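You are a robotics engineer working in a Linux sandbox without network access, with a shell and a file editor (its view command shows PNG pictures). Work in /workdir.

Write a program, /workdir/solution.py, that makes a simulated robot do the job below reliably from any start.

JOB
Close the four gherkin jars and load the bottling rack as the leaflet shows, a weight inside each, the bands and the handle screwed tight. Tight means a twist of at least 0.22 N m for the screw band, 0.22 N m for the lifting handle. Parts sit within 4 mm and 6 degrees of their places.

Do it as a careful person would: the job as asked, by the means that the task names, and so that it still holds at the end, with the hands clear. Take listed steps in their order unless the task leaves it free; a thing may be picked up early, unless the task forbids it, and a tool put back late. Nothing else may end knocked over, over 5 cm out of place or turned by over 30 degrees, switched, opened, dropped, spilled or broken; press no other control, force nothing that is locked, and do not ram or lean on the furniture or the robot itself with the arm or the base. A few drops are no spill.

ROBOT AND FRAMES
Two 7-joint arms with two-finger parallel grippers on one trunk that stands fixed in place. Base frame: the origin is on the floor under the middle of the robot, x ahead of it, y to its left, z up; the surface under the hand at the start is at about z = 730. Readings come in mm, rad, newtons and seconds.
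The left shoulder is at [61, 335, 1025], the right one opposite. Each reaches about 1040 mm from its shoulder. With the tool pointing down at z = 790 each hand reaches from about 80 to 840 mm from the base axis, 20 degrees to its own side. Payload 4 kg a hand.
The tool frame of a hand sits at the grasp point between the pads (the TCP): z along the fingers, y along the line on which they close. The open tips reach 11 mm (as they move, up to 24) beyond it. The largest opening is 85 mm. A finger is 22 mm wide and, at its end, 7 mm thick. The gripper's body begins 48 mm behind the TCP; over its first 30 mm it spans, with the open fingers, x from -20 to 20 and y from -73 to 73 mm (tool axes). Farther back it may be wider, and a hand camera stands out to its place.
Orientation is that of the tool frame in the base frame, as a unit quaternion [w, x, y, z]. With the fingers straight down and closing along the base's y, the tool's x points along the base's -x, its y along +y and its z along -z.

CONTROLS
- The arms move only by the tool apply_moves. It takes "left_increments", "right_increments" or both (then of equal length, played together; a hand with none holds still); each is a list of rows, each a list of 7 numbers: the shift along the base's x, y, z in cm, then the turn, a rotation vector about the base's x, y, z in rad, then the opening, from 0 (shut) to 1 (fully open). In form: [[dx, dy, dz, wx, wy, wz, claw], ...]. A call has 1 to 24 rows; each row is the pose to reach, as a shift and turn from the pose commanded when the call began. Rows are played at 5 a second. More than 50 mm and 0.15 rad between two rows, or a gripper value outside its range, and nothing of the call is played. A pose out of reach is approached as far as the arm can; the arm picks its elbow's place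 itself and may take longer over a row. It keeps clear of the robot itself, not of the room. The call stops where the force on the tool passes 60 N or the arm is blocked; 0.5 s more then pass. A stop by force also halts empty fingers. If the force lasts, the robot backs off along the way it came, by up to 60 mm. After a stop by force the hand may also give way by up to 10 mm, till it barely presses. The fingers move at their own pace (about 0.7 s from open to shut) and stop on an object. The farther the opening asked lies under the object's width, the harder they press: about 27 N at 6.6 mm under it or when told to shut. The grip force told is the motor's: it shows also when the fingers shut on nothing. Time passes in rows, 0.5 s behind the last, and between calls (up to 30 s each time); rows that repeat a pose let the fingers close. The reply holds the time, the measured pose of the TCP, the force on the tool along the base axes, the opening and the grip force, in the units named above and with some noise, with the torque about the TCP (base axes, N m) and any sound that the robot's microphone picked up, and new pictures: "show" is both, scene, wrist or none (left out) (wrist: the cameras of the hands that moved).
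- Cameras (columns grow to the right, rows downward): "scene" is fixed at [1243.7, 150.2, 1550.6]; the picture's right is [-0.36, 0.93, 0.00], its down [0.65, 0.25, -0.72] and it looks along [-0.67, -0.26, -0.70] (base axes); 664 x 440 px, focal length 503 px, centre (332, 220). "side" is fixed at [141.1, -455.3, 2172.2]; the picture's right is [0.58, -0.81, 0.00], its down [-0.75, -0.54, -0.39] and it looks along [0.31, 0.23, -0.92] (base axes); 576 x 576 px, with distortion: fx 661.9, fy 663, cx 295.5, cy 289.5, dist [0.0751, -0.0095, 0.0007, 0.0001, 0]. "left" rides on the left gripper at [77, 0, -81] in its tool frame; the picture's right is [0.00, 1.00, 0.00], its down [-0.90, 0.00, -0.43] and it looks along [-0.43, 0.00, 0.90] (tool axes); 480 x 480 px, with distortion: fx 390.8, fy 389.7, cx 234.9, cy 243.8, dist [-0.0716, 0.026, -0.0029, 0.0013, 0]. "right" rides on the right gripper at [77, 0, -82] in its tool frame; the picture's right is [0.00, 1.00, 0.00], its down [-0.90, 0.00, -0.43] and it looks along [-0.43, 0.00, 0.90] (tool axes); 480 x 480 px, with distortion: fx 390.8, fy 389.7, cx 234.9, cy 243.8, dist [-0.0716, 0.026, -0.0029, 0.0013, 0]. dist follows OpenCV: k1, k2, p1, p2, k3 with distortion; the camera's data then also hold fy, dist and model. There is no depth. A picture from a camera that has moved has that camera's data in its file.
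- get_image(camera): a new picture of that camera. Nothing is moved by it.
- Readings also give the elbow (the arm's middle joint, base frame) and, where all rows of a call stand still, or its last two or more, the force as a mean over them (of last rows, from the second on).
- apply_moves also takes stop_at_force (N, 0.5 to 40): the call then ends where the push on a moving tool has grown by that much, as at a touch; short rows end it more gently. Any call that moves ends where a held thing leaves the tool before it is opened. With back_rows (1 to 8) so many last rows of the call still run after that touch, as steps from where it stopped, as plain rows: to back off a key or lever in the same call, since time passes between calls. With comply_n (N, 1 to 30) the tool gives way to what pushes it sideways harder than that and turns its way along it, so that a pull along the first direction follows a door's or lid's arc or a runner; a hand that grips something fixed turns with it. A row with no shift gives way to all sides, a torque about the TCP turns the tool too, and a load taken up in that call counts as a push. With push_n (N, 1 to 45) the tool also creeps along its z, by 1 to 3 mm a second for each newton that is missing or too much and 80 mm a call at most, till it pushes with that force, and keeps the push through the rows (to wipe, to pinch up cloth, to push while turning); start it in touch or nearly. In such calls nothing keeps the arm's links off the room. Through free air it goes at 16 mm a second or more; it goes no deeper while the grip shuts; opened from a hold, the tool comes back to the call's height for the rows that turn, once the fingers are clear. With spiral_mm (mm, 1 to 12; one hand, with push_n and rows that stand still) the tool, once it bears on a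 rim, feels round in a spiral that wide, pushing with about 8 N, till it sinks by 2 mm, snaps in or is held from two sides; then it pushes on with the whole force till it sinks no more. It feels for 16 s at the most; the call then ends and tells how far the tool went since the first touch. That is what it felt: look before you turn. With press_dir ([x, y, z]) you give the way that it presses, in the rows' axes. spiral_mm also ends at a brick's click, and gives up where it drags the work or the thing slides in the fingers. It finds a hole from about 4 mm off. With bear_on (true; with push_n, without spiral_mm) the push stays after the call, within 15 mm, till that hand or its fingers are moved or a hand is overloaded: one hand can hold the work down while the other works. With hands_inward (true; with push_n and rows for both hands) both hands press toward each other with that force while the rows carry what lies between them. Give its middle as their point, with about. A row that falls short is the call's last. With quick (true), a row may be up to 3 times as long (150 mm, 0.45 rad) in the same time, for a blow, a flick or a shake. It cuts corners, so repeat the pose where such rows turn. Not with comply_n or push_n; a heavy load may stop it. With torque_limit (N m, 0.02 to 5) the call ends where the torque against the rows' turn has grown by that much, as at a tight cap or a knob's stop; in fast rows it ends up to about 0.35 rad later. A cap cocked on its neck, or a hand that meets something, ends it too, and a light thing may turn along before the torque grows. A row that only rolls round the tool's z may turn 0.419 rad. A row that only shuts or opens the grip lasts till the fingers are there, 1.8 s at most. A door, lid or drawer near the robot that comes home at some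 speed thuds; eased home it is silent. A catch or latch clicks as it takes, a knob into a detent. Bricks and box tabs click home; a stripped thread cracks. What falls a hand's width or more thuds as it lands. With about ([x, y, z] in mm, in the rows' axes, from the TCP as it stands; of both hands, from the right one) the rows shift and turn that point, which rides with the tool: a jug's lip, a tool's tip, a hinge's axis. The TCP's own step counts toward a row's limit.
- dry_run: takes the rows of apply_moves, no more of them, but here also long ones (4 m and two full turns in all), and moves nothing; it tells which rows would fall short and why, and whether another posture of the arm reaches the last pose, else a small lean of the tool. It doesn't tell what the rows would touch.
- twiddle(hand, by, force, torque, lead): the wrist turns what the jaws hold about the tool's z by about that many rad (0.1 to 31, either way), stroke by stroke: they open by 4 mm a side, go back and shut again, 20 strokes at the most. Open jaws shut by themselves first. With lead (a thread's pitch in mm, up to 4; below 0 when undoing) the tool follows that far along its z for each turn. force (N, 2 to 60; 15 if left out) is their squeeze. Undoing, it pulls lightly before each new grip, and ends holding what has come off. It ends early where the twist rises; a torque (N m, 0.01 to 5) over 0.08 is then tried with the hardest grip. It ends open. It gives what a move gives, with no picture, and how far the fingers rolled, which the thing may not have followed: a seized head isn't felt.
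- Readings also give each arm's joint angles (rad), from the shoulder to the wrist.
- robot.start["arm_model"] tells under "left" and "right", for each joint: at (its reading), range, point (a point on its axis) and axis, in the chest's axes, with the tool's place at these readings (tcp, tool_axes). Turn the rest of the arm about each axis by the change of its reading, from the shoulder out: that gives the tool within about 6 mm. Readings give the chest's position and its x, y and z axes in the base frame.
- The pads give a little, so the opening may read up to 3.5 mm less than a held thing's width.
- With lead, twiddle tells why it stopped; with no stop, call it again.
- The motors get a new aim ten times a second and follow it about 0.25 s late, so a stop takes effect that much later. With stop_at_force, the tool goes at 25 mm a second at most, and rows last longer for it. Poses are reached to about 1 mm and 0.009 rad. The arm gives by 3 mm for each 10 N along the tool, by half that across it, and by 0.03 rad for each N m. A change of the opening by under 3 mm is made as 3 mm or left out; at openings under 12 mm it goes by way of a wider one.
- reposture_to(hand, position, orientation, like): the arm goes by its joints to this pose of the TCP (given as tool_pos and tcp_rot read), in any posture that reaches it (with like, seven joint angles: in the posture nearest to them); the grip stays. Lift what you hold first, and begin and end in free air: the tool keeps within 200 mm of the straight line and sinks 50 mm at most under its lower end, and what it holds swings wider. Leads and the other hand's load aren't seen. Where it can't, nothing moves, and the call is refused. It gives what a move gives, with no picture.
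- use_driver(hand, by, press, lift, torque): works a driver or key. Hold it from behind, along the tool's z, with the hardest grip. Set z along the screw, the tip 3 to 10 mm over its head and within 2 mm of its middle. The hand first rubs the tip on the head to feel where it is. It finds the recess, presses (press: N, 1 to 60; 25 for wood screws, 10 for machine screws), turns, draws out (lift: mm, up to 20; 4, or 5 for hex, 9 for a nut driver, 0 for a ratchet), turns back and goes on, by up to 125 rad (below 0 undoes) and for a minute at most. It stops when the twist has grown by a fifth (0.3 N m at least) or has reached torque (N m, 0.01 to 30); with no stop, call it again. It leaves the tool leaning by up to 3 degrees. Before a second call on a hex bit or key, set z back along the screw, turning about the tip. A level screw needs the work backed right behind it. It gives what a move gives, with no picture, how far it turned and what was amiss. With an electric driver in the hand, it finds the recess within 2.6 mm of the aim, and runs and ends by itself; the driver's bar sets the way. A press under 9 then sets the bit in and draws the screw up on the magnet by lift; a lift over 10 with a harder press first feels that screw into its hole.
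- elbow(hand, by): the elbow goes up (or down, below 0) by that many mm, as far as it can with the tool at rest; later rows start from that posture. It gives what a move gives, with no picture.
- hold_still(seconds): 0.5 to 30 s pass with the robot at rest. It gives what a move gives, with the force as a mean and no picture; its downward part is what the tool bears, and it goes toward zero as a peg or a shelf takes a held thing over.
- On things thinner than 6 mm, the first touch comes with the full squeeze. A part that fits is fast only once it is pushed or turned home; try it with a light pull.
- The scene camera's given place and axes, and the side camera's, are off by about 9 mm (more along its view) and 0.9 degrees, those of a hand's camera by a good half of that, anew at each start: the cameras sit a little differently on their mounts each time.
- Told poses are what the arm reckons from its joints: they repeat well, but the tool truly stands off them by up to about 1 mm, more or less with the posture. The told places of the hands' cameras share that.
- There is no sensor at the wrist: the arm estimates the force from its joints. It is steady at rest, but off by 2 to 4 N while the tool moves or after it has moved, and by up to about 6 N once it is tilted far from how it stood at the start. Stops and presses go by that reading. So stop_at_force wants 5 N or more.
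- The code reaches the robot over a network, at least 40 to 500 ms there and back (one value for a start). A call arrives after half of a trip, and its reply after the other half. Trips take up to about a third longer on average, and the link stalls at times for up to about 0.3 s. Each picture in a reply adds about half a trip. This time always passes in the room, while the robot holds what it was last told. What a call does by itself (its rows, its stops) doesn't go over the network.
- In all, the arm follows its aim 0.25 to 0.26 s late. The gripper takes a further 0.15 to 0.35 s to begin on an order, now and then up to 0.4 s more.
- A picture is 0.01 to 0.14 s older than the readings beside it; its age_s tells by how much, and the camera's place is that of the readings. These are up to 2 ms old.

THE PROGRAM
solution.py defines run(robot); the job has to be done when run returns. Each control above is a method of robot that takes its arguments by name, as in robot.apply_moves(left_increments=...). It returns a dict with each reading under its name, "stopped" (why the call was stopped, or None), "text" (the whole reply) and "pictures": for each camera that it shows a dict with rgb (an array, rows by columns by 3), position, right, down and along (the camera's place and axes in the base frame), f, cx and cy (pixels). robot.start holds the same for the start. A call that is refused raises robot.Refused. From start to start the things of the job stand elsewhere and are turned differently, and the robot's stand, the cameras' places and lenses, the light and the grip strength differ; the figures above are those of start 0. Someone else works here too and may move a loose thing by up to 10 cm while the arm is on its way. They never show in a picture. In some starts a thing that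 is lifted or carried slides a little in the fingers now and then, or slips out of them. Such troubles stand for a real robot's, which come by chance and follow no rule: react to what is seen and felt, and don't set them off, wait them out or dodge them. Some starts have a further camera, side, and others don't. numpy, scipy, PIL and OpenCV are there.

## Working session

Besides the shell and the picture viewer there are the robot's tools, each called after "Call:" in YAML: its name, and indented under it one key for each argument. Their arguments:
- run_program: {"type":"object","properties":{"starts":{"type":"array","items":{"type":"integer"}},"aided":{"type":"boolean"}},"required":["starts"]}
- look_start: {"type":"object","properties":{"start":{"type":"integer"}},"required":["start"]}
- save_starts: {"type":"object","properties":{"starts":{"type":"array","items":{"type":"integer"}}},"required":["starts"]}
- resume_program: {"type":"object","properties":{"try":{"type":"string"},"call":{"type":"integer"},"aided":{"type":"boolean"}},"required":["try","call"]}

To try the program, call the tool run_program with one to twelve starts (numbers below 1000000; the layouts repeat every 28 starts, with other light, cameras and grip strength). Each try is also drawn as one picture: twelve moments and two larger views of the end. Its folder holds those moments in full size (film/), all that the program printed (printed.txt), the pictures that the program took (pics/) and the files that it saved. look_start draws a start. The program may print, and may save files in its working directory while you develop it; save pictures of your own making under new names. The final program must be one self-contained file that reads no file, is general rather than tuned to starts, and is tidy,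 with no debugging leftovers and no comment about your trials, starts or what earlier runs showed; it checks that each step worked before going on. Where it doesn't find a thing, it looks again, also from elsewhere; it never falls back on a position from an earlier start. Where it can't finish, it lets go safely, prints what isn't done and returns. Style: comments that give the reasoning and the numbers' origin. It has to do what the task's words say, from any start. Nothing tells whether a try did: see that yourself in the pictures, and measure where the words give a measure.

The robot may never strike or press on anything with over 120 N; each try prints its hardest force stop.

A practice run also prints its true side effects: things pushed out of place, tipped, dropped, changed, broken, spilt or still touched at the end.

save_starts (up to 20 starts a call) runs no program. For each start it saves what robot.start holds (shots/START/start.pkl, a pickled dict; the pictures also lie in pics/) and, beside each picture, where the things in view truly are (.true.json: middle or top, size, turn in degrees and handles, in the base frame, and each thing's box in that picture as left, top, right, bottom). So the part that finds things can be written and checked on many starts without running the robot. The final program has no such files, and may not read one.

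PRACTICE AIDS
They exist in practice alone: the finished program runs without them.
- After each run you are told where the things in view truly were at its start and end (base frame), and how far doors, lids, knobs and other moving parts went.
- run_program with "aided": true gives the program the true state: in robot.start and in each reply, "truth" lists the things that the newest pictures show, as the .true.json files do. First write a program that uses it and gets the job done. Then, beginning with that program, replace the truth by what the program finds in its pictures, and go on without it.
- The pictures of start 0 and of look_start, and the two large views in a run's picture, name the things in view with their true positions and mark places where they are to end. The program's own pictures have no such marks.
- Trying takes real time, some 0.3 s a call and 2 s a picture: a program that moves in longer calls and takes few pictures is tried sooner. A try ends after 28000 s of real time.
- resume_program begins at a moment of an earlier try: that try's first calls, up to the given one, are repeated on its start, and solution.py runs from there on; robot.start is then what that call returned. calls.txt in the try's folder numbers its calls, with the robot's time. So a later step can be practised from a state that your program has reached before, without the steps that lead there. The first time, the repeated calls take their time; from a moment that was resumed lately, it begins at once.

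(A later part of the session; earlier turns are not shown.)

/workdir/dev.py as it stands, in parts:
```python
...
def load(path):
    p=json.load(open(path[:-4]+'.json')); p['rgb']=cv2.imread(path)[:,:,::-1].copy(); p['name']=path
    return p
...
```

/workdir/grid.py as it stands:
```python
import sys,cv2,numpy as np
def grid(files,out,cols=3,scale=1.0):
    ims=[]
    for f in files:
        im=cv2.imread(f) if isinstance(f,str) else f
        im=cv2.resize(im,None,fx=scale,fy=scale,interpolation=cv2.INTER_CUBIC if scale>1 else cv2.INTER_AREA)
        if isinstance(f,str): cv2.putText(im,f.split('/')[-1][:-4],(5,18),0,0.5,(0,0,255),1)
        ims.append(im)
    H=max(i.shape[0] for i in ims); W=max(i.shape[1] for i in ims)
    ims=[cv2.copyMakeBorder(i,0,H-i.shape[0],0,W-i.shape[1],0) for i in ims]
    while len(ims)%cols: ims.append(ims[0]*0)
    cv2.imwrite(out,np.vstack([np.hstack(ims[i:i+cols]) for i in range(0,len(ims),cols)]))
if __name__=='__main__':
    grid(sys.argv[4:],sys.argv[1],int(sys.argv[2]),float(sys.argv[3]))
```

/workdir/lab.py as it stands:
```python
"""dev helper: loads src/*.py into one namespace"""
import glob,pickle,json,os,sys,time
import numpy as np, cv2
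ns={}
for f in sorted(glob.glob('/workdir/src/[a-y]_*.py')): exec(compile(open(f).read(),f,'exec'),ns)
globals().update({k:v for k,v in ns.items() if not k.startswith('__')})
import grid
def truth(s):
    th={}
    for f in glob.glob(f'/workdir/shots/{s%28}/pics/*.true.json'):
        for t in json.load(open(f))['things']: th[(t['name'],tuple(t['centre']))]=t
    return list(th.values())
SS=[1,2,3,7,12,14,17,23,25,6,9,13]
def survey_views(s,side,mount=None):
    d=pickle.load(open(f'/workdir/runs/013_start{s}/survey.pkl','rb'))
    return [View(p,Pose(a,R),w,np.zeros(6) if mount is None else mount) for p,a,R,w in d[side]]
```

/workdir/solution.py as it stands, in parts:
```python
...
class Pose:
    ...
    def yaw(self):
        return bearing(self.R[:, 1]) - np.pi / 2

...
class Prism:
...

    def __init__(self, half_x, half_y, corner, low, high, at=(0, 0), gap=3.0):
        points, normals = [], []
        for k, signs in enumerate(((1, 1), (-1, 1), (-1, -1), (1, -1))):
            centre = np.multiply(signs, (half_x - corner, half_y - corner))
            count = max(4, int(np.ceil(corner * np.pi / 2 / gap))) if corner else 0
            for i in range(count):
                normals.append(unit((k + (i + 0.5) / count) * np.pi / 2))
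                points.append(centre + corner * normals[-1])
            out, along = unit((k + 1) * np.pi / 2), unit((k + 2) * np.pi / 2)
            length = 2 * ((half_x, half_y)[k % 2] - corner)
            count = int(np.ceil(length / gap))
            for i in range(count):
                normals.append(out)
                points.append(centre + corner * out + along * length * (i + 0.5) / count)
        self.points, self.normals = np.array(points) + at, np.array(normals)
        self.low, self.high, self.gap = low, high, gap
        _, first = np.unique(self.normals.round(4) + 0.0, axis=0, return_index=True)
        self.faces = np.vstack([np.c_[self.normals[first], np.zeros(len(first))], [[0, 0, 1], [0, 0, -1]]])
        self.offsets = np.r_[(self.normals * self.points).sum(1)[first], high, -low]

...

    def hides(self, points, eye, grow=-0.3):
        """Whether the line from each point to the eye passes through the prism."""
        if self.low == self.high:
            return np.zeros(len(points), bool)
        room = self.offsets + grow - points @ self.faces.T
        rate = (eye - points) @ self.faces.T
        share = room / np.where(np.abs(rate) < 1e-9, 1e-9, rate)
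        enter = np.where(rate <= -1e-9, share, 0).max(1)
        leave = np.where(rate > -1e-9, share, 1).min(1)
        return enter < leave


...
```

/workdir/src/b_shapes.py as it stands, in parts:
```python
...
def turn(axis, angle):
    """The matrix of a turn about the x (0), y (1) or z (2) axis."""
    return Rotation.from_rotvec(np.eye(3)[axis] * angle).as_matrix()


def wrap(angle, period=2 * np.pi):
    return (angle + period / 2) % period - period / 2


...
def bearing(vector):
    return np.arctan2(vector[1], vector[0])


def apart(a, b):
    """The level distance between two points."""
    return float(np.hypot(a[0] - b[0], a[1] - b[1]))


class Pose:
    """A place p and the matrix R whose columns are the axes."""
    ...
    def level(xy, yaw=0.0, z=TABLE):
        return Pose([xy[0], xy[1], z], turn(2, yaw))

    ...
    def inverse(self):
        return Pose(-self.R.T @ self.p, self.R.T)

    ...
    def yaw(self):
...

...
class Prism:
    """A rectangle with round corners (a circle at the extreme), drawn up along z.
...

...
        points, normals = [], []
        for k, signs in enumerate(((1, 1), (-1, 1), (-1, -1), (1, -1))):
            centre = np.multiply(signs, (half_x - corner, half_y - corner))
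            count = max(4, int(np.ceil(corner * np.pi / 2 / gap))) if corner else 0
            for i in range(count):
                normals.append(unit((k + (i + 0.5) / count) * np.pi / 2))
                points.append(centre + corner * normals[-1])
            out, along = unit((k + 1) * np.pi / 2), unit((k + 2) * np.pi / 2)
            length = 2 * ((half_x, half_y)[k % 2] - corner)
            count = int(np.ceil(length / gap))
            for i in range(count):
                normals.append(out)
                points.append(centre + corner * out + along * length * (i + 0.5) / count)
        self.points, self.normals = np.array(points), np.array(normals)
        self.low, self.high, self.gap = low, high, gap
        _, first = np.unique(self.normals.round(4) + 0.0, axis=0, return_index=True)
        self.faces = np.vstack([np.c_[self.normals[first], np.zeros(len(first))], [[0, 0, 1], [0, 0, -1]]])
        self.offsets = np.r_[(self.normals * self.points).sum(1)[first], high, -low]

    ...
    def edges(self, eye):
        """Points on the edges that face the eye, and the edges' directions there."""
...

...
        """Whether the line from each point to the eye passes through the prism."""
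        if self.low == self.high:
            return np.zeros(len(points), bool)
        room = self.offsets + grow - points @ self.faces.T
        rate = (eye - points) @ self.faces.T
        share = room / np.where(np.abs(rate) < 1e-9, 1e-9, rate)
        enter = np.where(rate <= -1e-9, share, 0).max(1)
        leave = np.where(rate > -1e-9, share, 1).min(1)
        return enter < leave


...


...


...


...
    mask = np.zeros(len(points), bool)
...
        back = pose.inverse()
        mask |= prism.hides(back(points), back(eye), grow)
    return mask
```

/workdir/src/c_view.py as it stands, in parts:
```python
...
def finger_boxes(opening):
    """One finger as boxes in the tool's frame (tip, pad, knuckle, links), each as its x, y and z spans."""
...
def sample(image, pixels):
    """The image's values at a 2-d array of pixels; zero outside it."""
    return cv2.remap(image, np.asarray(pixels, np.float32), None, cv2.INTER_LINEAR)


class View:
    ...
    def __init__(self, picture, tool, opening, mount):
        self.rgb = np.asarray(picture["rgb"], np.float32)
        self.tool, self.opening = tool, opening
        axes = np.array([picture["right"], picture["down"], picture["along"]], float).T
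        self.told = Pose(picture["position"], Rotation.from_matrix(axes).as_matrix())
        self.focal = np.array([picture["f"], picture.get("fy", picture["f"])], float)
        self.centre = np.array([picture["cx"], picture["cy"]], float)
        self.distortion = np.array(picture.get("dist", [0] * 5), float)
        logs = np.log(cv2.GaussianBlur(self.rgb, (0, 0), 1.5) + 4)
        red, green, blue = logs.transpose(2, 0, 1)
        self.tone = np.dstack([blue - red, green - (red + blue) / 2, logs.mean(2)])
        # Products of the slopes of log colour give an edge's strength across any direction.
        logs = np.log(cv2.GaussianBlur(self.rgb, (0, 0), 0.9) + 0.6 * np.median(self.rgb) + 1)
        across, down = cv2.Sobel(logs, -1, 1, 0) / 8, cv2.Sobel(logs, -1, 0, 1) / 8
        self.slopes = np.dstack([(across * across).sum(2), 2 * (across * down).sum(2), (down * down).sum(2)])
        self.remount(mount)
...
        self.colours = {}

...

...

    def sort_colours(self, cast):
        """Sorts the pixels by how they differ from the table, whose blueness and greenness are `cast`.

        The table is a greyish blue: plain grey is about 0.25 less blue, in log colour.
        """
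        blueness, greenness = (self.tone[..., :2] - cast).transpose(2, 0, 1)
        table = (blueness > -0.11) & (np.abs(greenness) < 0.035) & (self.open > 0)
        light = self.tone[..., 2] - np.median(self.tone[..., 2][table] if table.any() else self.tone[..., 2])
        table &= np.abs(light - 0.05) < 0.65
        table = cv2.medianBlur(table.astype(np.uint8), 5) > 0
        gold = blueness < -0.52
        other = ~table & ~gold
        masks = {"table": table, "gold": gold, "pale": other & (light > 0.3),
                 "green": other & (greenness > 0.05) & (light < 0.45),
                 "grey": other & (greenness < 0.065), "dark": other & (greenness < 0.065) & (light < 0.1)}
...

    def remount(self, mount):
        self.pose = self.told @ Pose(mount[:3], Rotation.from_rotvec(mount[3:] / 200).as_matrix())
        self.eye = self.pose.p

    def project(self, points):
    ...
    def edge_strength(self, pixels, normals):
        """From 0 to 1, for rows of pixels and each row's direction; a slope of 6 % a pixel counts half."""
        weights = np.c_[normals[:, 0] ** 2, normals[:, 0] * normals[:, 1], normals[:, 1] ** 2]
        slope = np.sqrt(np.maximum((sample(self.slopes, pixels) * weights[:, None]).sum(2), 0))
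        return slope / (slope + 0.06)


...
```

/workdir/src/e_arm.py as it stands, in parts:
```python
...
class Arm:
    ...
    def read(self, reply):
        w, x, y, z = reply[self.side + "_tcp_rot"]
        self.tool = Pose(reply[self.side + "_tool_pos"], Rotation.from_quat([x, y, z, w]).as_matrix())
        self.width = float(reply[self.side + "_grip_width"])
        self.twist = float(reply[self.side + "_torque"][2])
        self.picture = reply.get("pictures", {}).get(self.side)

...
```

```bash
cd /workdir; cat > src/a_head.py <<'EOF'
import itertools
from dataclasses import dataclass

import cv2
import numpy as np
from scipy import ndimage, optimize
from scipy.spatial.transform import Rotation

TABLE = 730.0
EOF
python3 - <<'EOF'
import re
s=open('/workdir/src/b_shapes.py').read()
s=s.replace("def __init__(self, half_x, half_y, corner, low, high, at=(0, 0), gap=3.0):","def __init__(self, half_x, half_y, corner, low, high, gap=2.5):")
s=s.replace("np.array(points) + at, np.array(normals)","np.array(points), np.array(normals)")
s=s.replace("return bearing(self.R[:, 1]) - np.pi / 2","return bearing((self.R[1, 1], -self.R[0, 1]))")
s=s.replace("def hides(self, points, eye, grow=-0.3):","def hides(self, points, eye, grow):")
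i=s.index("def disc(")
s=s[:i]+'''def block(half_x, half_y, corner, low, high, at=(0, 0)):
    """A shape is a list of prisms, each with its pose. This one has a single prism."""
    return [(Prism(half_x, half_y, corner, low, high), Pose([*at, 0]))]


def disc(radius, low, high):
    return block(radius, radius, radius, low, high)


def placed(shape, pose):
    return [(prism, pose @ own) for prism, own in shape]


def hidden(points, eye, shape, grow=-0.3):
    """Which points lie behind the shape. It is shrunk a little, so as not to hide its own edges."""
    mask = np.zeros(len(points), bool)
    for prism, pose in shape:
        back = pose.inverse()
        mask |= prism.hides(back(points), back(eye), grow)
    return mask
'''
open('/workdir/src/b_shapes.py','w').write(s)
EOF
cat > src/b_sparts.py <<'EOF'


# ---------------------------------------------------------------- the parts
# Sizes are in mm, measured in close pictures; heights count from a part's own foot.

@dataclass(frozen=True)
class Grip:
    height: float           # of the line that is pinched
    depth: float            # how far the fingers reach below that line
    width: float
    opening: float          # on the way in and out
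    flats: tuple = None     # the turns at which the fingers meet flats; None if round


@dataclass(eq=False)
class Kind:
    name: str
    shape: list
    bulk: list              # upright cylinders that hold it: x, y, radius, top
    period: float           # the turn after which it looks the same; 0 if round
    colour: str
    patch: tuple            # a ring of that colour: inner and outer radius, height
    radius: float           # beyond this the table shows
    grip: Grip
    far_grip: Grip = None   # for leaning fingers, where the first doesn't suit them


QUARTER = np.pi / 2
POCKETS = [(47, 47), (47, -47), (-47, -47), (-47, 47)]
RACK = Kind(
    "rack",
    block(90, 90, 0, 0, 6.5) + disc(8, 6.5, 106) + disc(4, 106, 138)
    + [part for at in POCKETS
       for part in block(29.75, 29.75, 0, 6.5, 28.5, at) + block(27.5, 27.5, 0, 28.5, 28.5, at)],
    [(0, 0, 8, 138)] + [(*at, *size) for at in POCKETS for size in ((61, 6.5), (42, 28.5))],
    QUARTER, "grey", (0, 86, 15), 127, Grip(85, 15, 16, 50))
JAR = Kind(
    "jar", block(26, 26, 14, 0, 59) + disc(23.5, 66, 90) + disc(20.3, 90, 90), [(0, 0, 31, 62), (0, 0, 24, 90)],
    QUARTER, "green", (0, 22, 50), 31, Grip(53, 7.5, 52, 70, tuple(np.arange(4) * QUARTER)), Grip(78, 11, 47, 68))
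WEIGHT = Kind(
    "weight", disc(19, 1, 6.5) + disc(7, 6.5, 20), [(0, 0, 19, 6.5), (0, 0, 7, 20)],
    0, "pale", (0, 17, 6.5), 19, Grip(17.5, 3, 14, 30), Grip(14, 5.5, 14, 34))
LID = Kind(
    "lid", disc(23.5, 5.5, 12) + disc(19, 12, 12), [(0, 0, 23.5, 12)],
    0, "pale", (14, 22.5, 12), 23.5, Grip(9, 4, 47, 62), Grip(9, 6, 47, 62))
BAND = Kind(
    "band", disc(27.5, 0, 22) + disc(17.7, 22, 22), [(0, 0, 27.5, 22)],
    0, "gold", (19, 26.5, 22), 27.5, Grip(16, 5, 55, 70), Grip(13, 9, 55, 70))
# The ring's hub has eight flats, which lie between the spokes.
RING = Kind(
    "ring",
    disc(70.7, 3, 3) + disc(61, 3, 3) + block(60, 4, 0, 3, 3) + block(4, 60, 0, 3, 3)
    + disc(11.5, 3, 18) + disc(4.3, 18, 18),
    [(0, 0, 71, 3), (0, 0, 12, 18)],
    QUARTER, "grey", (62, 70, 3), 71, Grip(12, 6.5, 22, 44, tuple((np.arange(8) + 0.5) * QUARTER / 2)))
# The handle's bar runs along y, and the fingers take it by the ends.
HANDLE = Kind(
    "handle", disc(10.5, 0, 18) + block(8.5, 30, 2, 18, 36), [(0, y, 12, 36) for y in (-20, 0, 20)],
    np.pi, "dark", (0, 9, 36), 31, Grip(27, 7, 60, 74, (0, np.pi)))
# On its side, the handle has its bar's middle over the origin and its boss toward x.
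ON_SIDE = Pose([27, 0, 9.5], turn(1, -QUARTER))
LYING_HANDLE = Kind(
    "handle", placed(HANDLE.shape, ON_SIDE), [(0, y, 12, 19) for y in (-20, 0, 20)] + [(17, 0, 13, 21)],
    2 * np.pi, "dark", (0, 12, 14), 31, Grip(9.5, 5.5, 60, 74, (0, np.pi)))


@dataclass(eq=False)
class Thing:
    kind: Kind
    pose: Pose

    @property
    def shape(self):
        return placed(self.kind.shape, self.pose)

    @property
    def bulk(self):
        """Its cylinders in the base frame."""
        own = np.array(self.kind.bulk, float)
        tops = self.pose(own[:, [0, 1, 3]])
        return np.c_[tops[:, :2], own[:, 2], tops[:, 2]]


def shape_of(things):
    return [part for thing in things for part in thing.shape]
EOF
python3 - <<'EOF'
s=open('/workdir/src/c_view.py').read()
s=s.replace('''        self.remount(mount)
        logs = np.log(cv2.GaussianBlur(self.rgb, (0, 0), 1.5) + 4)''','''        logs = np.log(cv2.GaussianBlur(self.rgb, (0, 0), 1.5) + 4)''')
s=s.replace('''        self.open = self.past_fingers()
        self.colours = {}

    def past_fingers(self):
        """The pixels that the hand's own fingers don't cover."""
        free = np.ones(self.rgb.shape[:2], np.uint8)
        for side in (-1, 1):
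            for box in finger_boxes(self.opening):
                corners = np.array(list(itertools.product(*box))) * (1, side, 1)
                outline = cv2.convexHull(self.project(self.tool(corners)).round().astype(np.int32))
                cv2.fillConvexPoly(free, outline, 0)
        return cv2.erode(free, np.ones((5, 5)), borderValue=0).astype(np.float32)
''','''        self.remount(mount)
        self.mask_fingers()
        self.colours = {}

    def mask_fingers(self):
        """Marks as open the pixels that the hand's own fingers don't cover."""
        self.open = np.pad(np.ones(np.subtract(self.rgb.shape[:2], 6), np.float32), 3)
        for side, box in itertools.product((-1, 1), finger_boxes(self.opening)):
            self.cover(self.tool(np.array(list(itertools.product(*box))) * (1, side, 1)))

    def cover(self, points):
        """Leaves out the pixels in and just around the outline of these points."""
        outline = cv2.convexHull(self.project(points).round().astype(np.int32))
        cv2.fillConvexPoly(self.open, outline, 0)
        cv2.polylines(self.open, [outline], True, 0, 7)
''')
s=s.replace('''        self.colours = {name: mask.astype(np.float32) for name, mask in masks.items()}''','''        self.colours = {name: mask * self.open for name, mask in masks.items()}''')
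open('/workdir/src/c_view.py','w').write(s)
EOF
cat > src/d_fit.py <<'EOF'


# ---------------------------------------------------------------- fitting shapes to pictures

def visible_edges(shape, view, blockers):
    """The shape's edge points that the picture shows, and the directions across the edges there."""
    points, ways = [], []
    for prism, pose in shape:
        own_points, own_ways = prism.edges(pose.inverse()(view.eye))
        points.append(pose(own_points))
        ways.append(own_ways @ pose.R.T)
    points, ways = np.vstack(points), np.vstack(ways)
    shown = sample(view.open, view.project(points)[None])[0] == 1
    shown[shown] = ~hidden(points[shown], view.eye, [*shape, *blockers])
    points, ways = points[shown], ways[shown]
    along = view.project(points + ways) - view.project(points)
    return points, along[:, ::-1] * (1, -1) / (np.linalg.norm(along, axis=1, keepdims=True) + 1e-9)


def motion(frame, change):
    """A shift along the frame's axes (mm) with a turn about them (degrees)."""
    return frame @ Pose(change[:3], Rotation.from_rotvec(np.radians(change[3:])).as_matrix()) @ frame.inverse()


def best_change(shape, views, frame, trials, blockers, grain):
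    """The one of the trial motions that brings most of the shape's edges onto edges in the pictures.

    Each edge point gets a profile of edge strength across it, in steps of half a
    pixel; a small motion only shifts the point along its profile. The profiles are
    widened to the trials' spacing, `grain`. Also returns the mean edge strength.
    """
    totals, count = np.zeros(len(trials)), 0
    for view in views:
        points, across = visible_edges(shape, view, blockers)
        if len(points) == 0:
            continue
        pixels = view.project(points)
        rates = np.stack([((view.project(motion(frame, way)(points)) - pixels) * across).sum(1)
                          for way in np.eye(6)])
        shifts = np.rint(2 * trials @ rates).astype(int)
        span = np.abs(shifts).max() + 1
        profiles = view.edge_strength(pixels[:, None] + across[:, None] * np.arange(-span, span + 1)[:, None] / 2, across)
        profiles = ndimage.maximum_filter1d(profiles, 1 + 2 * int(np.abs(grain @ np.abs(rates)).mean() / 2))
        totals += profiles[np.arange(len(points)), shifts + span].sum(1)
        count += len(points)
    # A few edge points alone prove nothing, so the mean is taken over 20 at least.
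    return trials[np.argmax(totals)], totals.max() / max(count, 20)


def fit(shape, views, frame, reach, blockers=()):
    """The motion that lays the shape on the pictures' edges, and how well it then fits (0 to 1).

    `reach` limits the search: three shifts and three turns in the frame's axes.
    """
    reach, total = np.array(reach, float), Pose()
    side = {1: 21, 2: 21, 3: 13}.get(np.count_nonzero(reach), 7)
    while True:
        trials = np.array(list(itertools.product(*(np.linspace(-r, r, side) if r else [0] for r in reach))))
        grain = reach * 2 / (side - 1)
        change, strength = best_change(placed(shape, total), views, total @ frame, trials, blockers, grain)
        total = motion(total @ frame, change) @ total
        if grain.max() < 0.2:
            return total, strength
        reach = np.minimum(1.5 * grain, reach / 2)


def settle(thing, views, shift, swing, blockers=()):
    """Fits a thing that stands level, within that many mm and degrees. Returns how well it fits."""
    change, strength = fit(thing.shape, views, Pose(thing.pose.p),
                           (shift, shift, 0, 0, 0, swing if thing.kind.period else 0), blockers)
    thing.pose = change @ thing.pose
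    return strength
EOF
cat > src/d_map.py <<'EOF'


# ---------------------------------------------------------------- finding things

CELL = 2.0
CORNER = np.array([200.0, -820.0])      # the map covers all that either arm can reach, and a margin
CELLS = np.dstack(np.mgrid[:460, :820]) * CELL + CORNER


def ring_mean(image, inner, outer):
    """The mean over a ring around each cell."""
    steps = np.arange(-int(outer / CELL), int(outer / CELL) + 1) * CELL
    radii = np.hypot(*np.meshgrid(steps, steps))
    kernel = ((inner <= radii) & (radii <= outer)).astype(np.float32)
    return cv2.filter2D(image, -1, kernel / kernel.sum(), borderType=cv2.BORDER_CONSTANT)


class Survey:
    """Several pictures laid onto one map of the table."""

    def __init__(self, views):
        self.views = views
        self.bare, self.seen = (np.max(layer, 0) for layer in self.lay("table", 0))

    def lay(self, colour, height):
        """For each picture, where it shows the colour at that height, and where it shows anything."""
        grid = np.dstack([CELLS, np.full(CELLS.shape[:2], TABLE + height)]).astype(np.float32)
        pixels = [view.project(grid) for view in self.views]
        return ([sample(view.colours[colour], at) for view, at in zip(self.views, pixels)],
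                [sample(view.open, at) for view, at in zip(self.views, pixels)])

    def likeness(self, kind):
        """High where the pictures agree on the kind's colour, with the table all around it."""
        inner, outer, height = kind.patch
        coloured, seen = (np.sum(layer, 0) for layer in self.lay(kind.colour, height))
        inside = ring_mean(coloured, inner, outer) / (ring_mean(seen, inner, outer) + 0.1)
        around = kind.radius + 2, kind.radius + 8
        return inside * ring_mean(self.bare, *around) / (ring_mean(self.seen, *around) + 0.05)
EOF
cat > /tmp/t1.py <<'EOF'
from lab import *
import time
mounts=pickle.load(open('mounts.pkl','rb'))
def allviews(s):
    vs=[]
    for side in ('left','right'):
        m,c=mounts[(s,side)]
        v=survey_views(s,side,m)
        for x in v: x.sort_colours(c)
        vs+=v
    return vs
NAMES={'rack':'bottling rack','jar':'square gherkin jar','weight':'pickle weight','lid':'glass lid','band':'screw band','ring':'hold-down ring'}
for s in SS[:int(sys.argv[1])]:
    t0=time.time(); vs=allviews(s); S=Survey(vs); T=truth(s)
    print('==',s)
    for k in (RACK,RING,JAR,BAND,LID,WEIGHT,LYING_HANDLE):
        L=S.likeness(k); out=[]
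        for i in range(7 if k in (JAR,BAND,LID,WEIGHT) else 3):
            c=np.unravel_index(L.argmax(),L.shape); p=CELLS[c]; sc=L[c]
            L[np.linalg.norm(CELLS-p,axis=2)<k.radius*1.3]=0
            near=min(T,key=lambda t:apart(t['centre'],p)); d=apart(near['centre'],p)
            out.append(f"{sc:.2f}:{near['name'].split()[-1][:4] if d<20 else '?'}{d if d<20 else 0:.0f}")
        print('  ',k.name,' '.join(out))
    print(time.time()-t0)
EOF
PYTHONPATH=. python3 /tmp/t1.py 4
```

```text
Traceback (most recent call last):
  File "/tmp/t1.py", line 1, in <module>
    from lab import *
  File "/workdir/lab.py", line 3, in <module>
    import numpy as np, cv2
ModuleNotFoundError: No module named 'cv2'
```

```bash
cd /workdir; echo $PYTHONPATH; mkdir -p t; cp /tmp/t1.py t/; PYTHONPATH=$PYTHONPATH:. python3 t/t1.py 4
```

```text
== 1
   rack 0.88:rack1 0.46:?0 0.42:?0
   ring 0.71:ring2 0.39:?0 0.33:?0
   jar 0.85:jar6 0.80:jar8 0.80:jar7 0.77:jar8 0.76:?0 0.71:?0 0.68:?0
   band 0.91:band1 0.87:band1 0.66:?0 0.61:?0 0.21:?0 0.20:?0 0.19:?0
   lid 0.93:lid1 0.92:lid0 0.92:lid0 0.91:lid1 0.55:weig1 0.55:weig1 0.55:weig1
   weight 0.93:weig1 0.93:weig1 0.92:weig1 0.84:weig3 0.61:lid2 0.59:lid2 0.59:lid0
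   handle 0.93:?0 0.90:?0 0.89:?0
4.262460231781006
== 2
   rack 0.90:rack12 0.60:?0 0.56:?0
   ring 0.92:ring2 0.35:?0 0.33:?0
   jar 0.90:jar5 0.89:jar4 0.89:jar6 0.86:jar4 0.63:?0 0.49:?0 0.48:?0
   band 0.87:?0 0.76:band1 0.69:?0 0.63:band2 0.21:?0 0.21:?0 0.19:?0
   lid 0.90:lid1 0.89:lid1 0.86:lid2 0.75:lid0 0.53:weig3 0.51:weig5 0.48:weig2
   weight 0.93:weig2 0.91:weig1 0.91:weig1 0.91:weig1 0.73:lid1 0.69:lid1 0.62:lid2
   handle 0.87:?0 0.86:?0 0.82:?0
3.793719530105591
== 3
   rack 0.93:rack1 0.47:?0 0.45:?0
   ring 0.91:ring2 0.35:?0 0.34:?0
   jar 0.87:jar7 0.86:jar7 0.85:jar9 0.85:jar5 0.70:?0 0.64:?0 0.63:?0
   band 0.88:?0 0.87:band1 0.87:band2 0.73:?0 0.22:?0 0.22:?0 0.22:?0
   lid 0.92:lid1 0.91:lid1 0.91:lid1 0.88:lid1 0.61:weig3 0.57:weig1 0.56:?0
   weight 0.93:weig0 0.92:weig2 0.92:weig0 0.90:weig1 0.70:lid1 0.66:lid3 0.60:lid3
   handle 0.93:?0 0.88:?0 0.84:?0
3.570598840713501
== 7
   rack 0.89:rack1 0.59:?0 0.58:?0
   ring 0.93:ring2 0.35:?0 0.34:?0
   jar 0.90:jar5 0.85:jar5 0.85:jar5 0.83:jar9 0.54:?0 0.54:?0 0.48:?0
   band 0.84:band1 0.82:?0 0.76:band1 0.36:?0 0.21:?0 0.20:?0 0.18:?0
   lid 0.91:lid1 0.88:lid1 0.86:lid1 0.85:lid1 0.51:weig2 0.48:weig1 0.47:weig1
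   weight 0.92:weig0 0.91:weig1 0.90:weig1 0.82:weig1 0.66:lid1 0.62:lid1 0.62:lid1
   handle 0.90:?0 0.88:band1 0.87:?0
3.499551296234131
```

```bash
cd /workdir; cat >> lab.py <<'EOF'
mounts=pickle.load(open('/workdir/mounts.pkl','rb'))
def allviews(s):
    vs=[]
    for side in ('left','right'):
        m,c=mounts[(s,side)]
        v=survey_views(s,side,m)
        for x in v: x.sort_colours(c)
        vs+=v
    return vs
NAMES={'rack':'bottling rack','jar':'square gherkin jar','weight':'pickle weight','lid':'glass lid','band':'screw band','ring':'hold-down ring'}
def gray(a): return cv2.cvtColor((np.clip(a,0,1)*255).astype(np.uint8)[::-1,::-1].copy(),cv2.COLOR_GRAY2BGR)
EOF
cat > t/t2.py <<'EOF'
from lab import *
ims=[]
for s in (1,7):
    vs=allviews(s); S=Survey(vs)
    ims+=[gray(S.bare*0.7+S.seen*0.3),gray(S.likeness(JAR)),gray(S.likeness(LYING_HANDLE))]
grid.grid([ims[i] for i in (0,3,1,4,2,5)],'/tmp/g.png',2,0.8)
EOF
python3 t/t2.py
```

```text
(no output)
```

View /tmp/g.png

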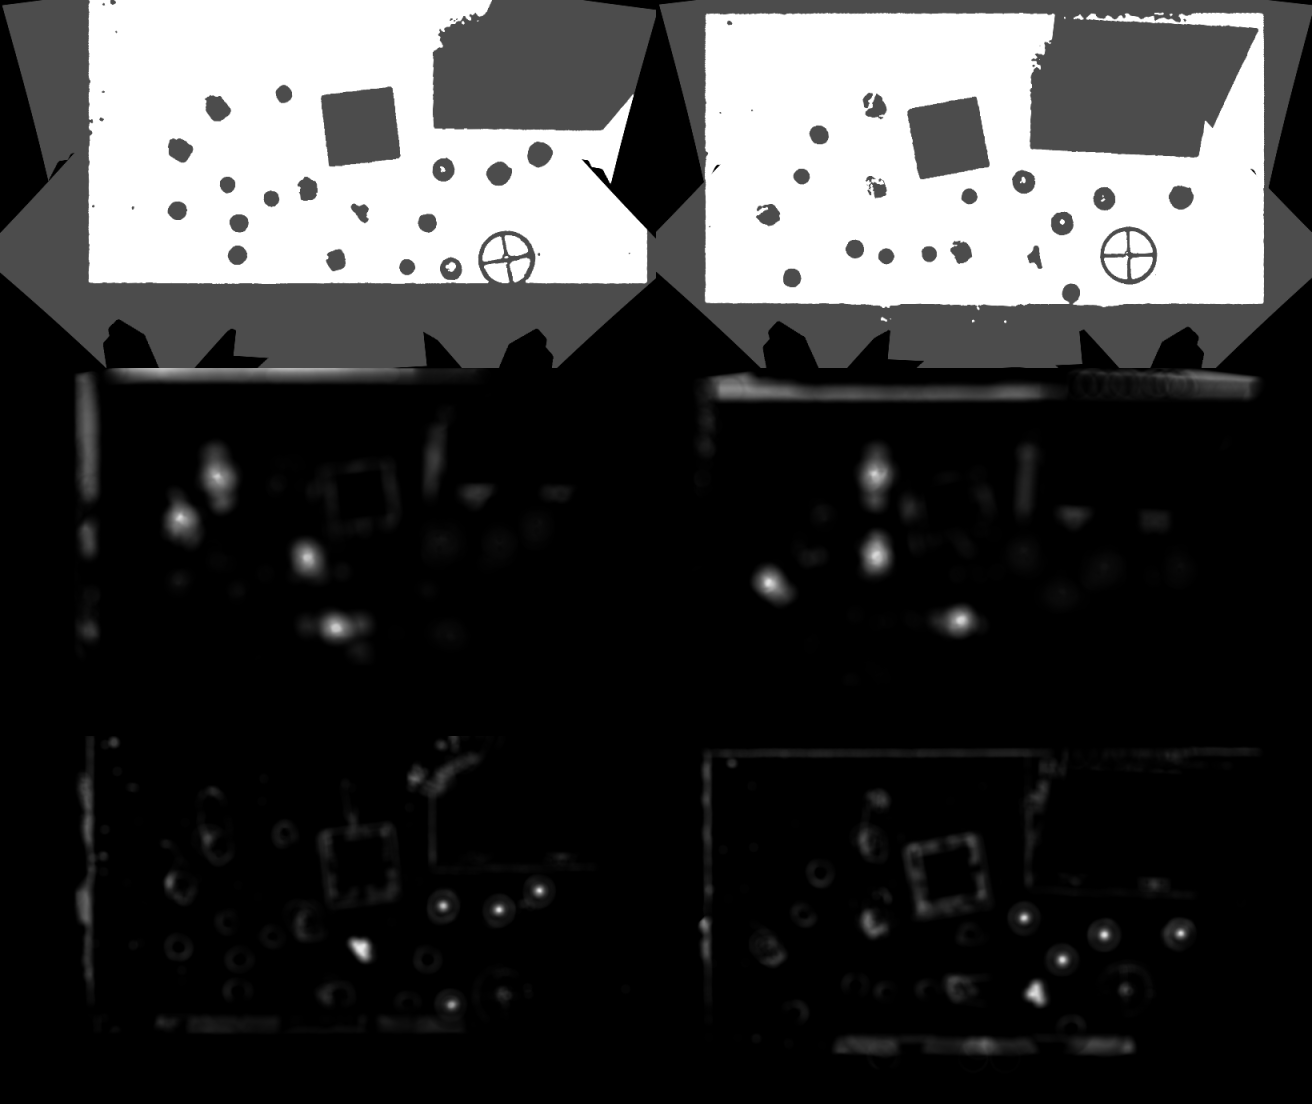

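```bash
cd /workdir; cat >> src/d_map.py <<'EOF'

    def examine(self, kind, xy, others):
        """Fits a thing of that kind near xy in the nearest pictures, trying every way it may be turned."""
        middle = np.r_[xy, TABLE + kind.patch[2]]
        views = [view for view in self.views if sample(view.open, view.project([[middle]]))[0, 0] == 1]
        views = sorted(views, key=lambda view: np.linalg.norm(view.eye - middle))[:3]
        blockers = shape_of(other for other in others if apart(other.pose.p, xy) < 200)
        # A fit can turn the outermost edge by about 14 mm, so the trials begin twice that far apart.
        swing = 14 / kind.radius
        trials = [Thing(kind, Pose.level(xy, yaw)) for yaw in np.arange(0, kind.period + 1e-6, 2 * swing)]
        strengths = [settle(thing, views, 14, np.degrees(swing), blockers) for thing in trials]
        return trials[np.argmax(strengths)], max(strengths)

    def find(self, kind, count, others):
        """Up to that many things of the kind that are none of the others, the surest first."""
        likeness, found = self.likeness(kind), []
        for x, y, radius, _ in itertools.chain(*(other.bulk for other in others)):
            likeness[np.hypot(CELLS[..., 0] - x, CELLS[..., 1] - y) < radius + 8] = 0
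        for _ in range(count + 2):
            cell = np.unravel_index(np.argmax(likeness), likeness.shape)
            if likeness[cell] < 0.2:
                break
            thing, strength = self.examine(kind, CELLS[cell], others)
            found.append((likeness[cell] * strength, thing, likeness[cell], strength))
            likeness[np.linalg.norm(CELLS - CELLS[cell], axis=2) < 1.6 * kind.radius] = 0
        found.sort(key=lambda entry: -entry[0])
        return found
EOF
cat > t/t1.py <<'EOF'
from lab import *
import time
for s in SS[int(sys.argv[1]):int(sys.argv[2])]:
    t0=time.time(); vs=allviews(s); S=Survey(vs); T=truth(s); things=[]
    print('==',s)
    for k,n in ((RACK,1),(BAND,4),(LID,4),(WEIGHT,4),(JAR,4),(RING,1),(LYING_HANDLE,1)):
        out=[]; F=S.find(k,n,things); things+=[f[1] for f in F[:n]]
        for sc,th,l,e in F[:n+1]:
            p=th.pose.p
            near=min(T,key=lambda t:apart(t['centre'],p)); d=apart(near['centre'],p)
            dy=np.degrees(wrap(th.pose.yaw-np.radians(near['yaw']),k.period)) if k.period else 0
            out.append(f"{l:.2f}/{e:.2f}:"+(f"{near['name'].split()[-1][:1]}{d:.1f}"+(f"/{dy:.0f}" if k.period else '') if d<20 else '?'))
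        print('  ',k.name,' '.join(out))
    print(round(time.time()-t0))
    pickle.dump([(t.kind.name,t.pose.p,t.pose.yaw) for t in things],open(f'/tmp/things{s}.pkl','wb'))
EOF
(python3 t/t1.py 0 3 > /tmp/o1 &  python3 t/t1.py 3 6 > /tmp/o2; wait); cat /tmp/o1 /tmp/o2
```

```text
== 1
   rack 0.88/0.65:r0.8/0 0.42/0.27:?
   band 0.91/0.79:b0.3 0.87/0.81:b0.3 0.66/0.81:? 0.61/0.79:?
   lid 0.92/0.65:l0.6 0.93/0.62:l1.0 0.92/0.62:l0.6 0.91/0.62:l0.3 0.55/0.49:w2.0
   weight 0.93/0.71:w0.7 0.93/0.68:w1.1 0.92/0.68:w0.5 0.84/0.73:w1.0 0.54/0.26:?
   jar 0.85/0.60:j0.7/-3 0.80/0.61:j0.6/-2 0.77/0.63:j1.0/-2 0.80/0.60:j1.5/1 0.76/0.00:?
   ring 0.71/0.76:r0.7/-0 0.39/0.24:?
   handle 0.93/0.56:? 0.41/0.33:?
18
== 2
   rack 0.90/0.67:r0.7/0 0.60/0.16:?
   band 0.87/0.79:? 0.76/0.74:b1.1 0.69/0.79:? 0.63/0.78:b1.5
   lid 0.86/0.66:l1.5 0.90/0.61:l0.4 0.89/0.60:l0.5 0.75/0.67:l2.4 0.51/0.52:w3.0
   weight 0.91/0.71:w1.7 0.93/0.68:w1.1 0.91/0.69:w1.5 0.91/0.67:w0.7 0.47/0.37:?
   jar 0.89/0.63:j0.5/1 0.90/0.63:j1.0/-3 0.89/0.61:j0.4/-1 0.86/0.63:j0.6/-4 0.63/0.00:?
   ring 0.92/0.73:r0.7/0 0.35/0.34:?
   handle 0.87/0.57:? 0.22/0.35:?
15
== 3
   rack 0.93/0.66:r1.5/0 0.47/0.19:?
   band 0.87/0.81:b1.2 0.87/0.79:b0.6 0.88/0.75:? 0.73/0.78:? 0.20/0.27:?
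   lid 0.88/0.64:l0.7 0.91/0.62:l0.5 0.92/0.61:l0.9 0.91/0.61:l0.6 0.61/0.55:w2.3
   weight 0.93/0.70:w1.8 0.92/0.69:w0.3 0.92/0.67:w0.9 0.90/0.68:w0.6 0.53/0.22:?
   jar 0.85/0.61:j0.8/1 0.87/0.60:j0.6/-1 0.85/0.58:j0.1/-2 0.86/0.54:j0.6/1 0.70/0.00:?
   ring 0.91/0.72:r1.7/0 0.33/0.22:?
   handle 0.93/0.54:? 0.42/0.44:?
14
== 7
   rack 0.89/0.60:r1.3/-0 0.59/0.15:?
   band 0.84/0.73:b1.2 0.82/0.70:? 0.76/0.75:b1.8 0.36/0.72:?
   lid 0.91/0.60:l0.2 0.85/0.64:l2.1 0.88/0.61:l0.9 0.86/0.54:l0.5 0.48/0.51:w1.2
   weight 0.92/0.66:w1.6 0.91/0.65:w0.9 0.90/0.66:w0.2 0.82/0.69:w1.4 0.45/0.24:?
   jar 0.90/0.64:j1.7/1 0.83/0.62:j1.5/-1 0.85/0.58:j0.8/1 0.85/0.53:j0.8/3 0.51/0.28:?
   ring 0.93/0.70:r1.4/0 0.35/0.00:?
   handle 0.87/0.55:? 0.40/0.38:?
14
== 12
   rack 0.89/0.70:r2.2/-0 0.42/0.25:?
   band 0.85/0.80:? 0.84/0.79:b1.7 0.71/0.78:? 0.57/0.81:b2.0
   lid 0.89/0.69:l1.7 0.91/0.63:l0.3 0.85/0.64:l0.4 0.84/0.62:l0.5 0.51/0.53:w4.5
   weight 0.90/0.72:w1.6 0.92/0.67:w0.2 0.92/0.66:w0.7 0.91/0.65:w0.3 0.56/0.22:?
   jar 0.83/0.63:j0.5/0 0.90/0.55:j0.9/0 0.78/0.63:j1.4/-3 0.86/0.57:j0.3/0 0.72/0.00:?
   ring 0.88/0.79:r2.3/-1 0.28/0.33:?
   handle 0.92/0.61:? 0.40/0.26:?
14
== 14
   rack 0.92/0.65:r0.6/0 0.44/0.31:?
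   band 0.88/0.80:b0.7 0.80/0.77:? 0.82/0.73:b0.6 0.68/0.80:? 0.24/0.28:?
   lid 0.85/0.61:l1.2 0.82/0.59:l1.2 0.85/0.54:l1.2 0.78/0.52:l0.6 0.53/0.00:?
   weight 0.88/0.68:w1.4 0.91/0.64:w1.2 0.85/0.65:w1.2 0.82/0.66:w1.5 0.55/0.38:?
   jar 0.88/0.60:j1.3/-3 0.87/0.57:j1.5/-0 0.80/0.59:j1.3/2 0.89/0.51:j1.3/-0 0.38/0.17:?
   ring 0.89/0.71:r0.3/0 0.30/0.24:?
   handle 0.88/0.62:? 0.42/0.46:?
17
```

```bash
cd /workdir; sed -i 's/"pale", (14, 22.5, 12)/"pale", (19, 23, 12)/' src/b_sparts.py; (python3 t/t1.py 6 9 > /tmp/o1 &  python3 t/t1.py 9 12 > /tmp/o2; wait); cat /tmp/o1 /tmp/o2 | grep -v "rack\|ring\|weight"; cat > t/t2.py <<'EOF'
from lab import *
s=7; vs=allviews(s); ims=[]
th=pickle.load(open(f'/tmp/things{s}.pkl','rb'))
p=[t for t in th if t[0]=='band'][3][1]; print(p)
for v in vs:
    c=v.project(p+[0,0,22])
    if 0<c[0]<480 and 0<c[1]<480:
        g=np.dstack(np.meshgrid(np.arange(-60,60,.5),np.arange(-60,60,.5)))+c
        ims.append(np.vstack([sample(v.rgb,g)[...,::-1].astype(np.uint8),gray(sample(v.colours['gold']*.7+.3*v.open,g))[::-1,::-1]]))
grid.grid(ims,'/tmp/g.png',len(ims))
EOF
python3 t/t2.py
```

```text
== 17
   band 0.83/0.83:b0.3 0.83/0.76:? 0.74/0.82:? 0.62/0.76:b0.8
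   lid 0.80/0.66:l1.3 0.83/0.62:l1.7 0.78/0.63:l1.8 0.79/0.58:l1.4 0.40/0.37:?
   jar 0.85/0.66:j1.9/0 0.91/0.62:j2.4/2 0.86/0.59:j2.2/1 0.79/0.53:j1.3/-1 0.47/0.46:?
   handle 0.83/0.64:? 0.30/0.42:?
16
== 23
   band 0.89/0.75:? 0.86/0.72:b3.1 0.77/0.74:? 0.63/0.74:b1.8 0.23/0.31:?
   lid 0.85/0.61:l0.5 0.79/0.64:l1.2 0.74/0.67:l1.5 0.79/0.59:l1.0 0.48/0.00:?
   jar 0.88/0.61:j1.2/1 0.81/0.65:j1.5/-1 0.85/0.61:j1.5/-9 0.78/0.61:j1.6/-1 0.33/0.33:?
   handle 0.87/0.55:? 0.61/0.40:?
16
== 25
   band 0.83/0.81:b1.4 0.79/0.75:b0.7 0.47/0.76:? 0.41/0.77:? 0.23/0.00:?
   lid 0.87/0.63:l0.2 0.86/0.61:l1.1 0.86/0.62:l0.7 0.83/0.63:l0.2 0.45/0.24:?
   jar 0.81/0.64:j0.8/-2 0.76/0.67:j0.7/0 0.81/0.60:j0.4/3 0.76/0.61:j1.2/-0 0.45/0.19:?
   handle 0.93/0.60:? 0.41/0.40:?
16
== 6
   band 0.93/0.79:b0.6 0.85/0.77:? 0.77/0.83:? 0.78/0.76:b0.7
   lid 0.85/0.63:l1.2 0.89/0.60:l0.8 0.85/0.61:l0.7 0.82/0.60:l0.6 0.45/0.23:?
   jar 0.81/0.65:j0.3/-1 0.87/0.60:j0.2/1 0.87/0.55:j0.8/1 0.78/0.57:j0.9/0 0.61/0.00:?
   handle 0.93/0.58:? 0.23/0.55:?
15
== 9
   band 0.84/0.76:? 0.73/0.76:b2.6 0.59/0.81:b1.9 0.60/0.78:?
   lid 0.89/0.62:l2.3 0.87/0.63:l2.5 0.79/0.65:l1.6 0.82/0.61:l2.6 0.60/0.26:?
   jar 0.83/0.65:j2.0/-0 0.83/0.62:j1.6/1 0.79/0.63:j2.8/-2 0.82/0.60:j2.7/-0 0.48/0.39:?
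   handle 0.93/0.53:? 0.47/0.35:?
17
== 13
   band 0.92/0.78:b1.0 0.84/0.80:b0.9 0.63/0.79:? 0.52/0.76:?
   lid 0.88/0.64:l0.8 0.85/0.63:l1.0 0.85/0.61:l0.8 0.82/0.63:l0.6 0.53/0.23:?
   jar 0.87/0.61:j0.7/-1 0.85/0.62:j1.4/2 0.82/0.64:j0.8/1 0.77/0.66:j1.0/1 0.71/0.00:?
   handle 0.91/0.52:? 0.43/0.36:?
16
[ 622.8415 -492.105   730.    ]
```

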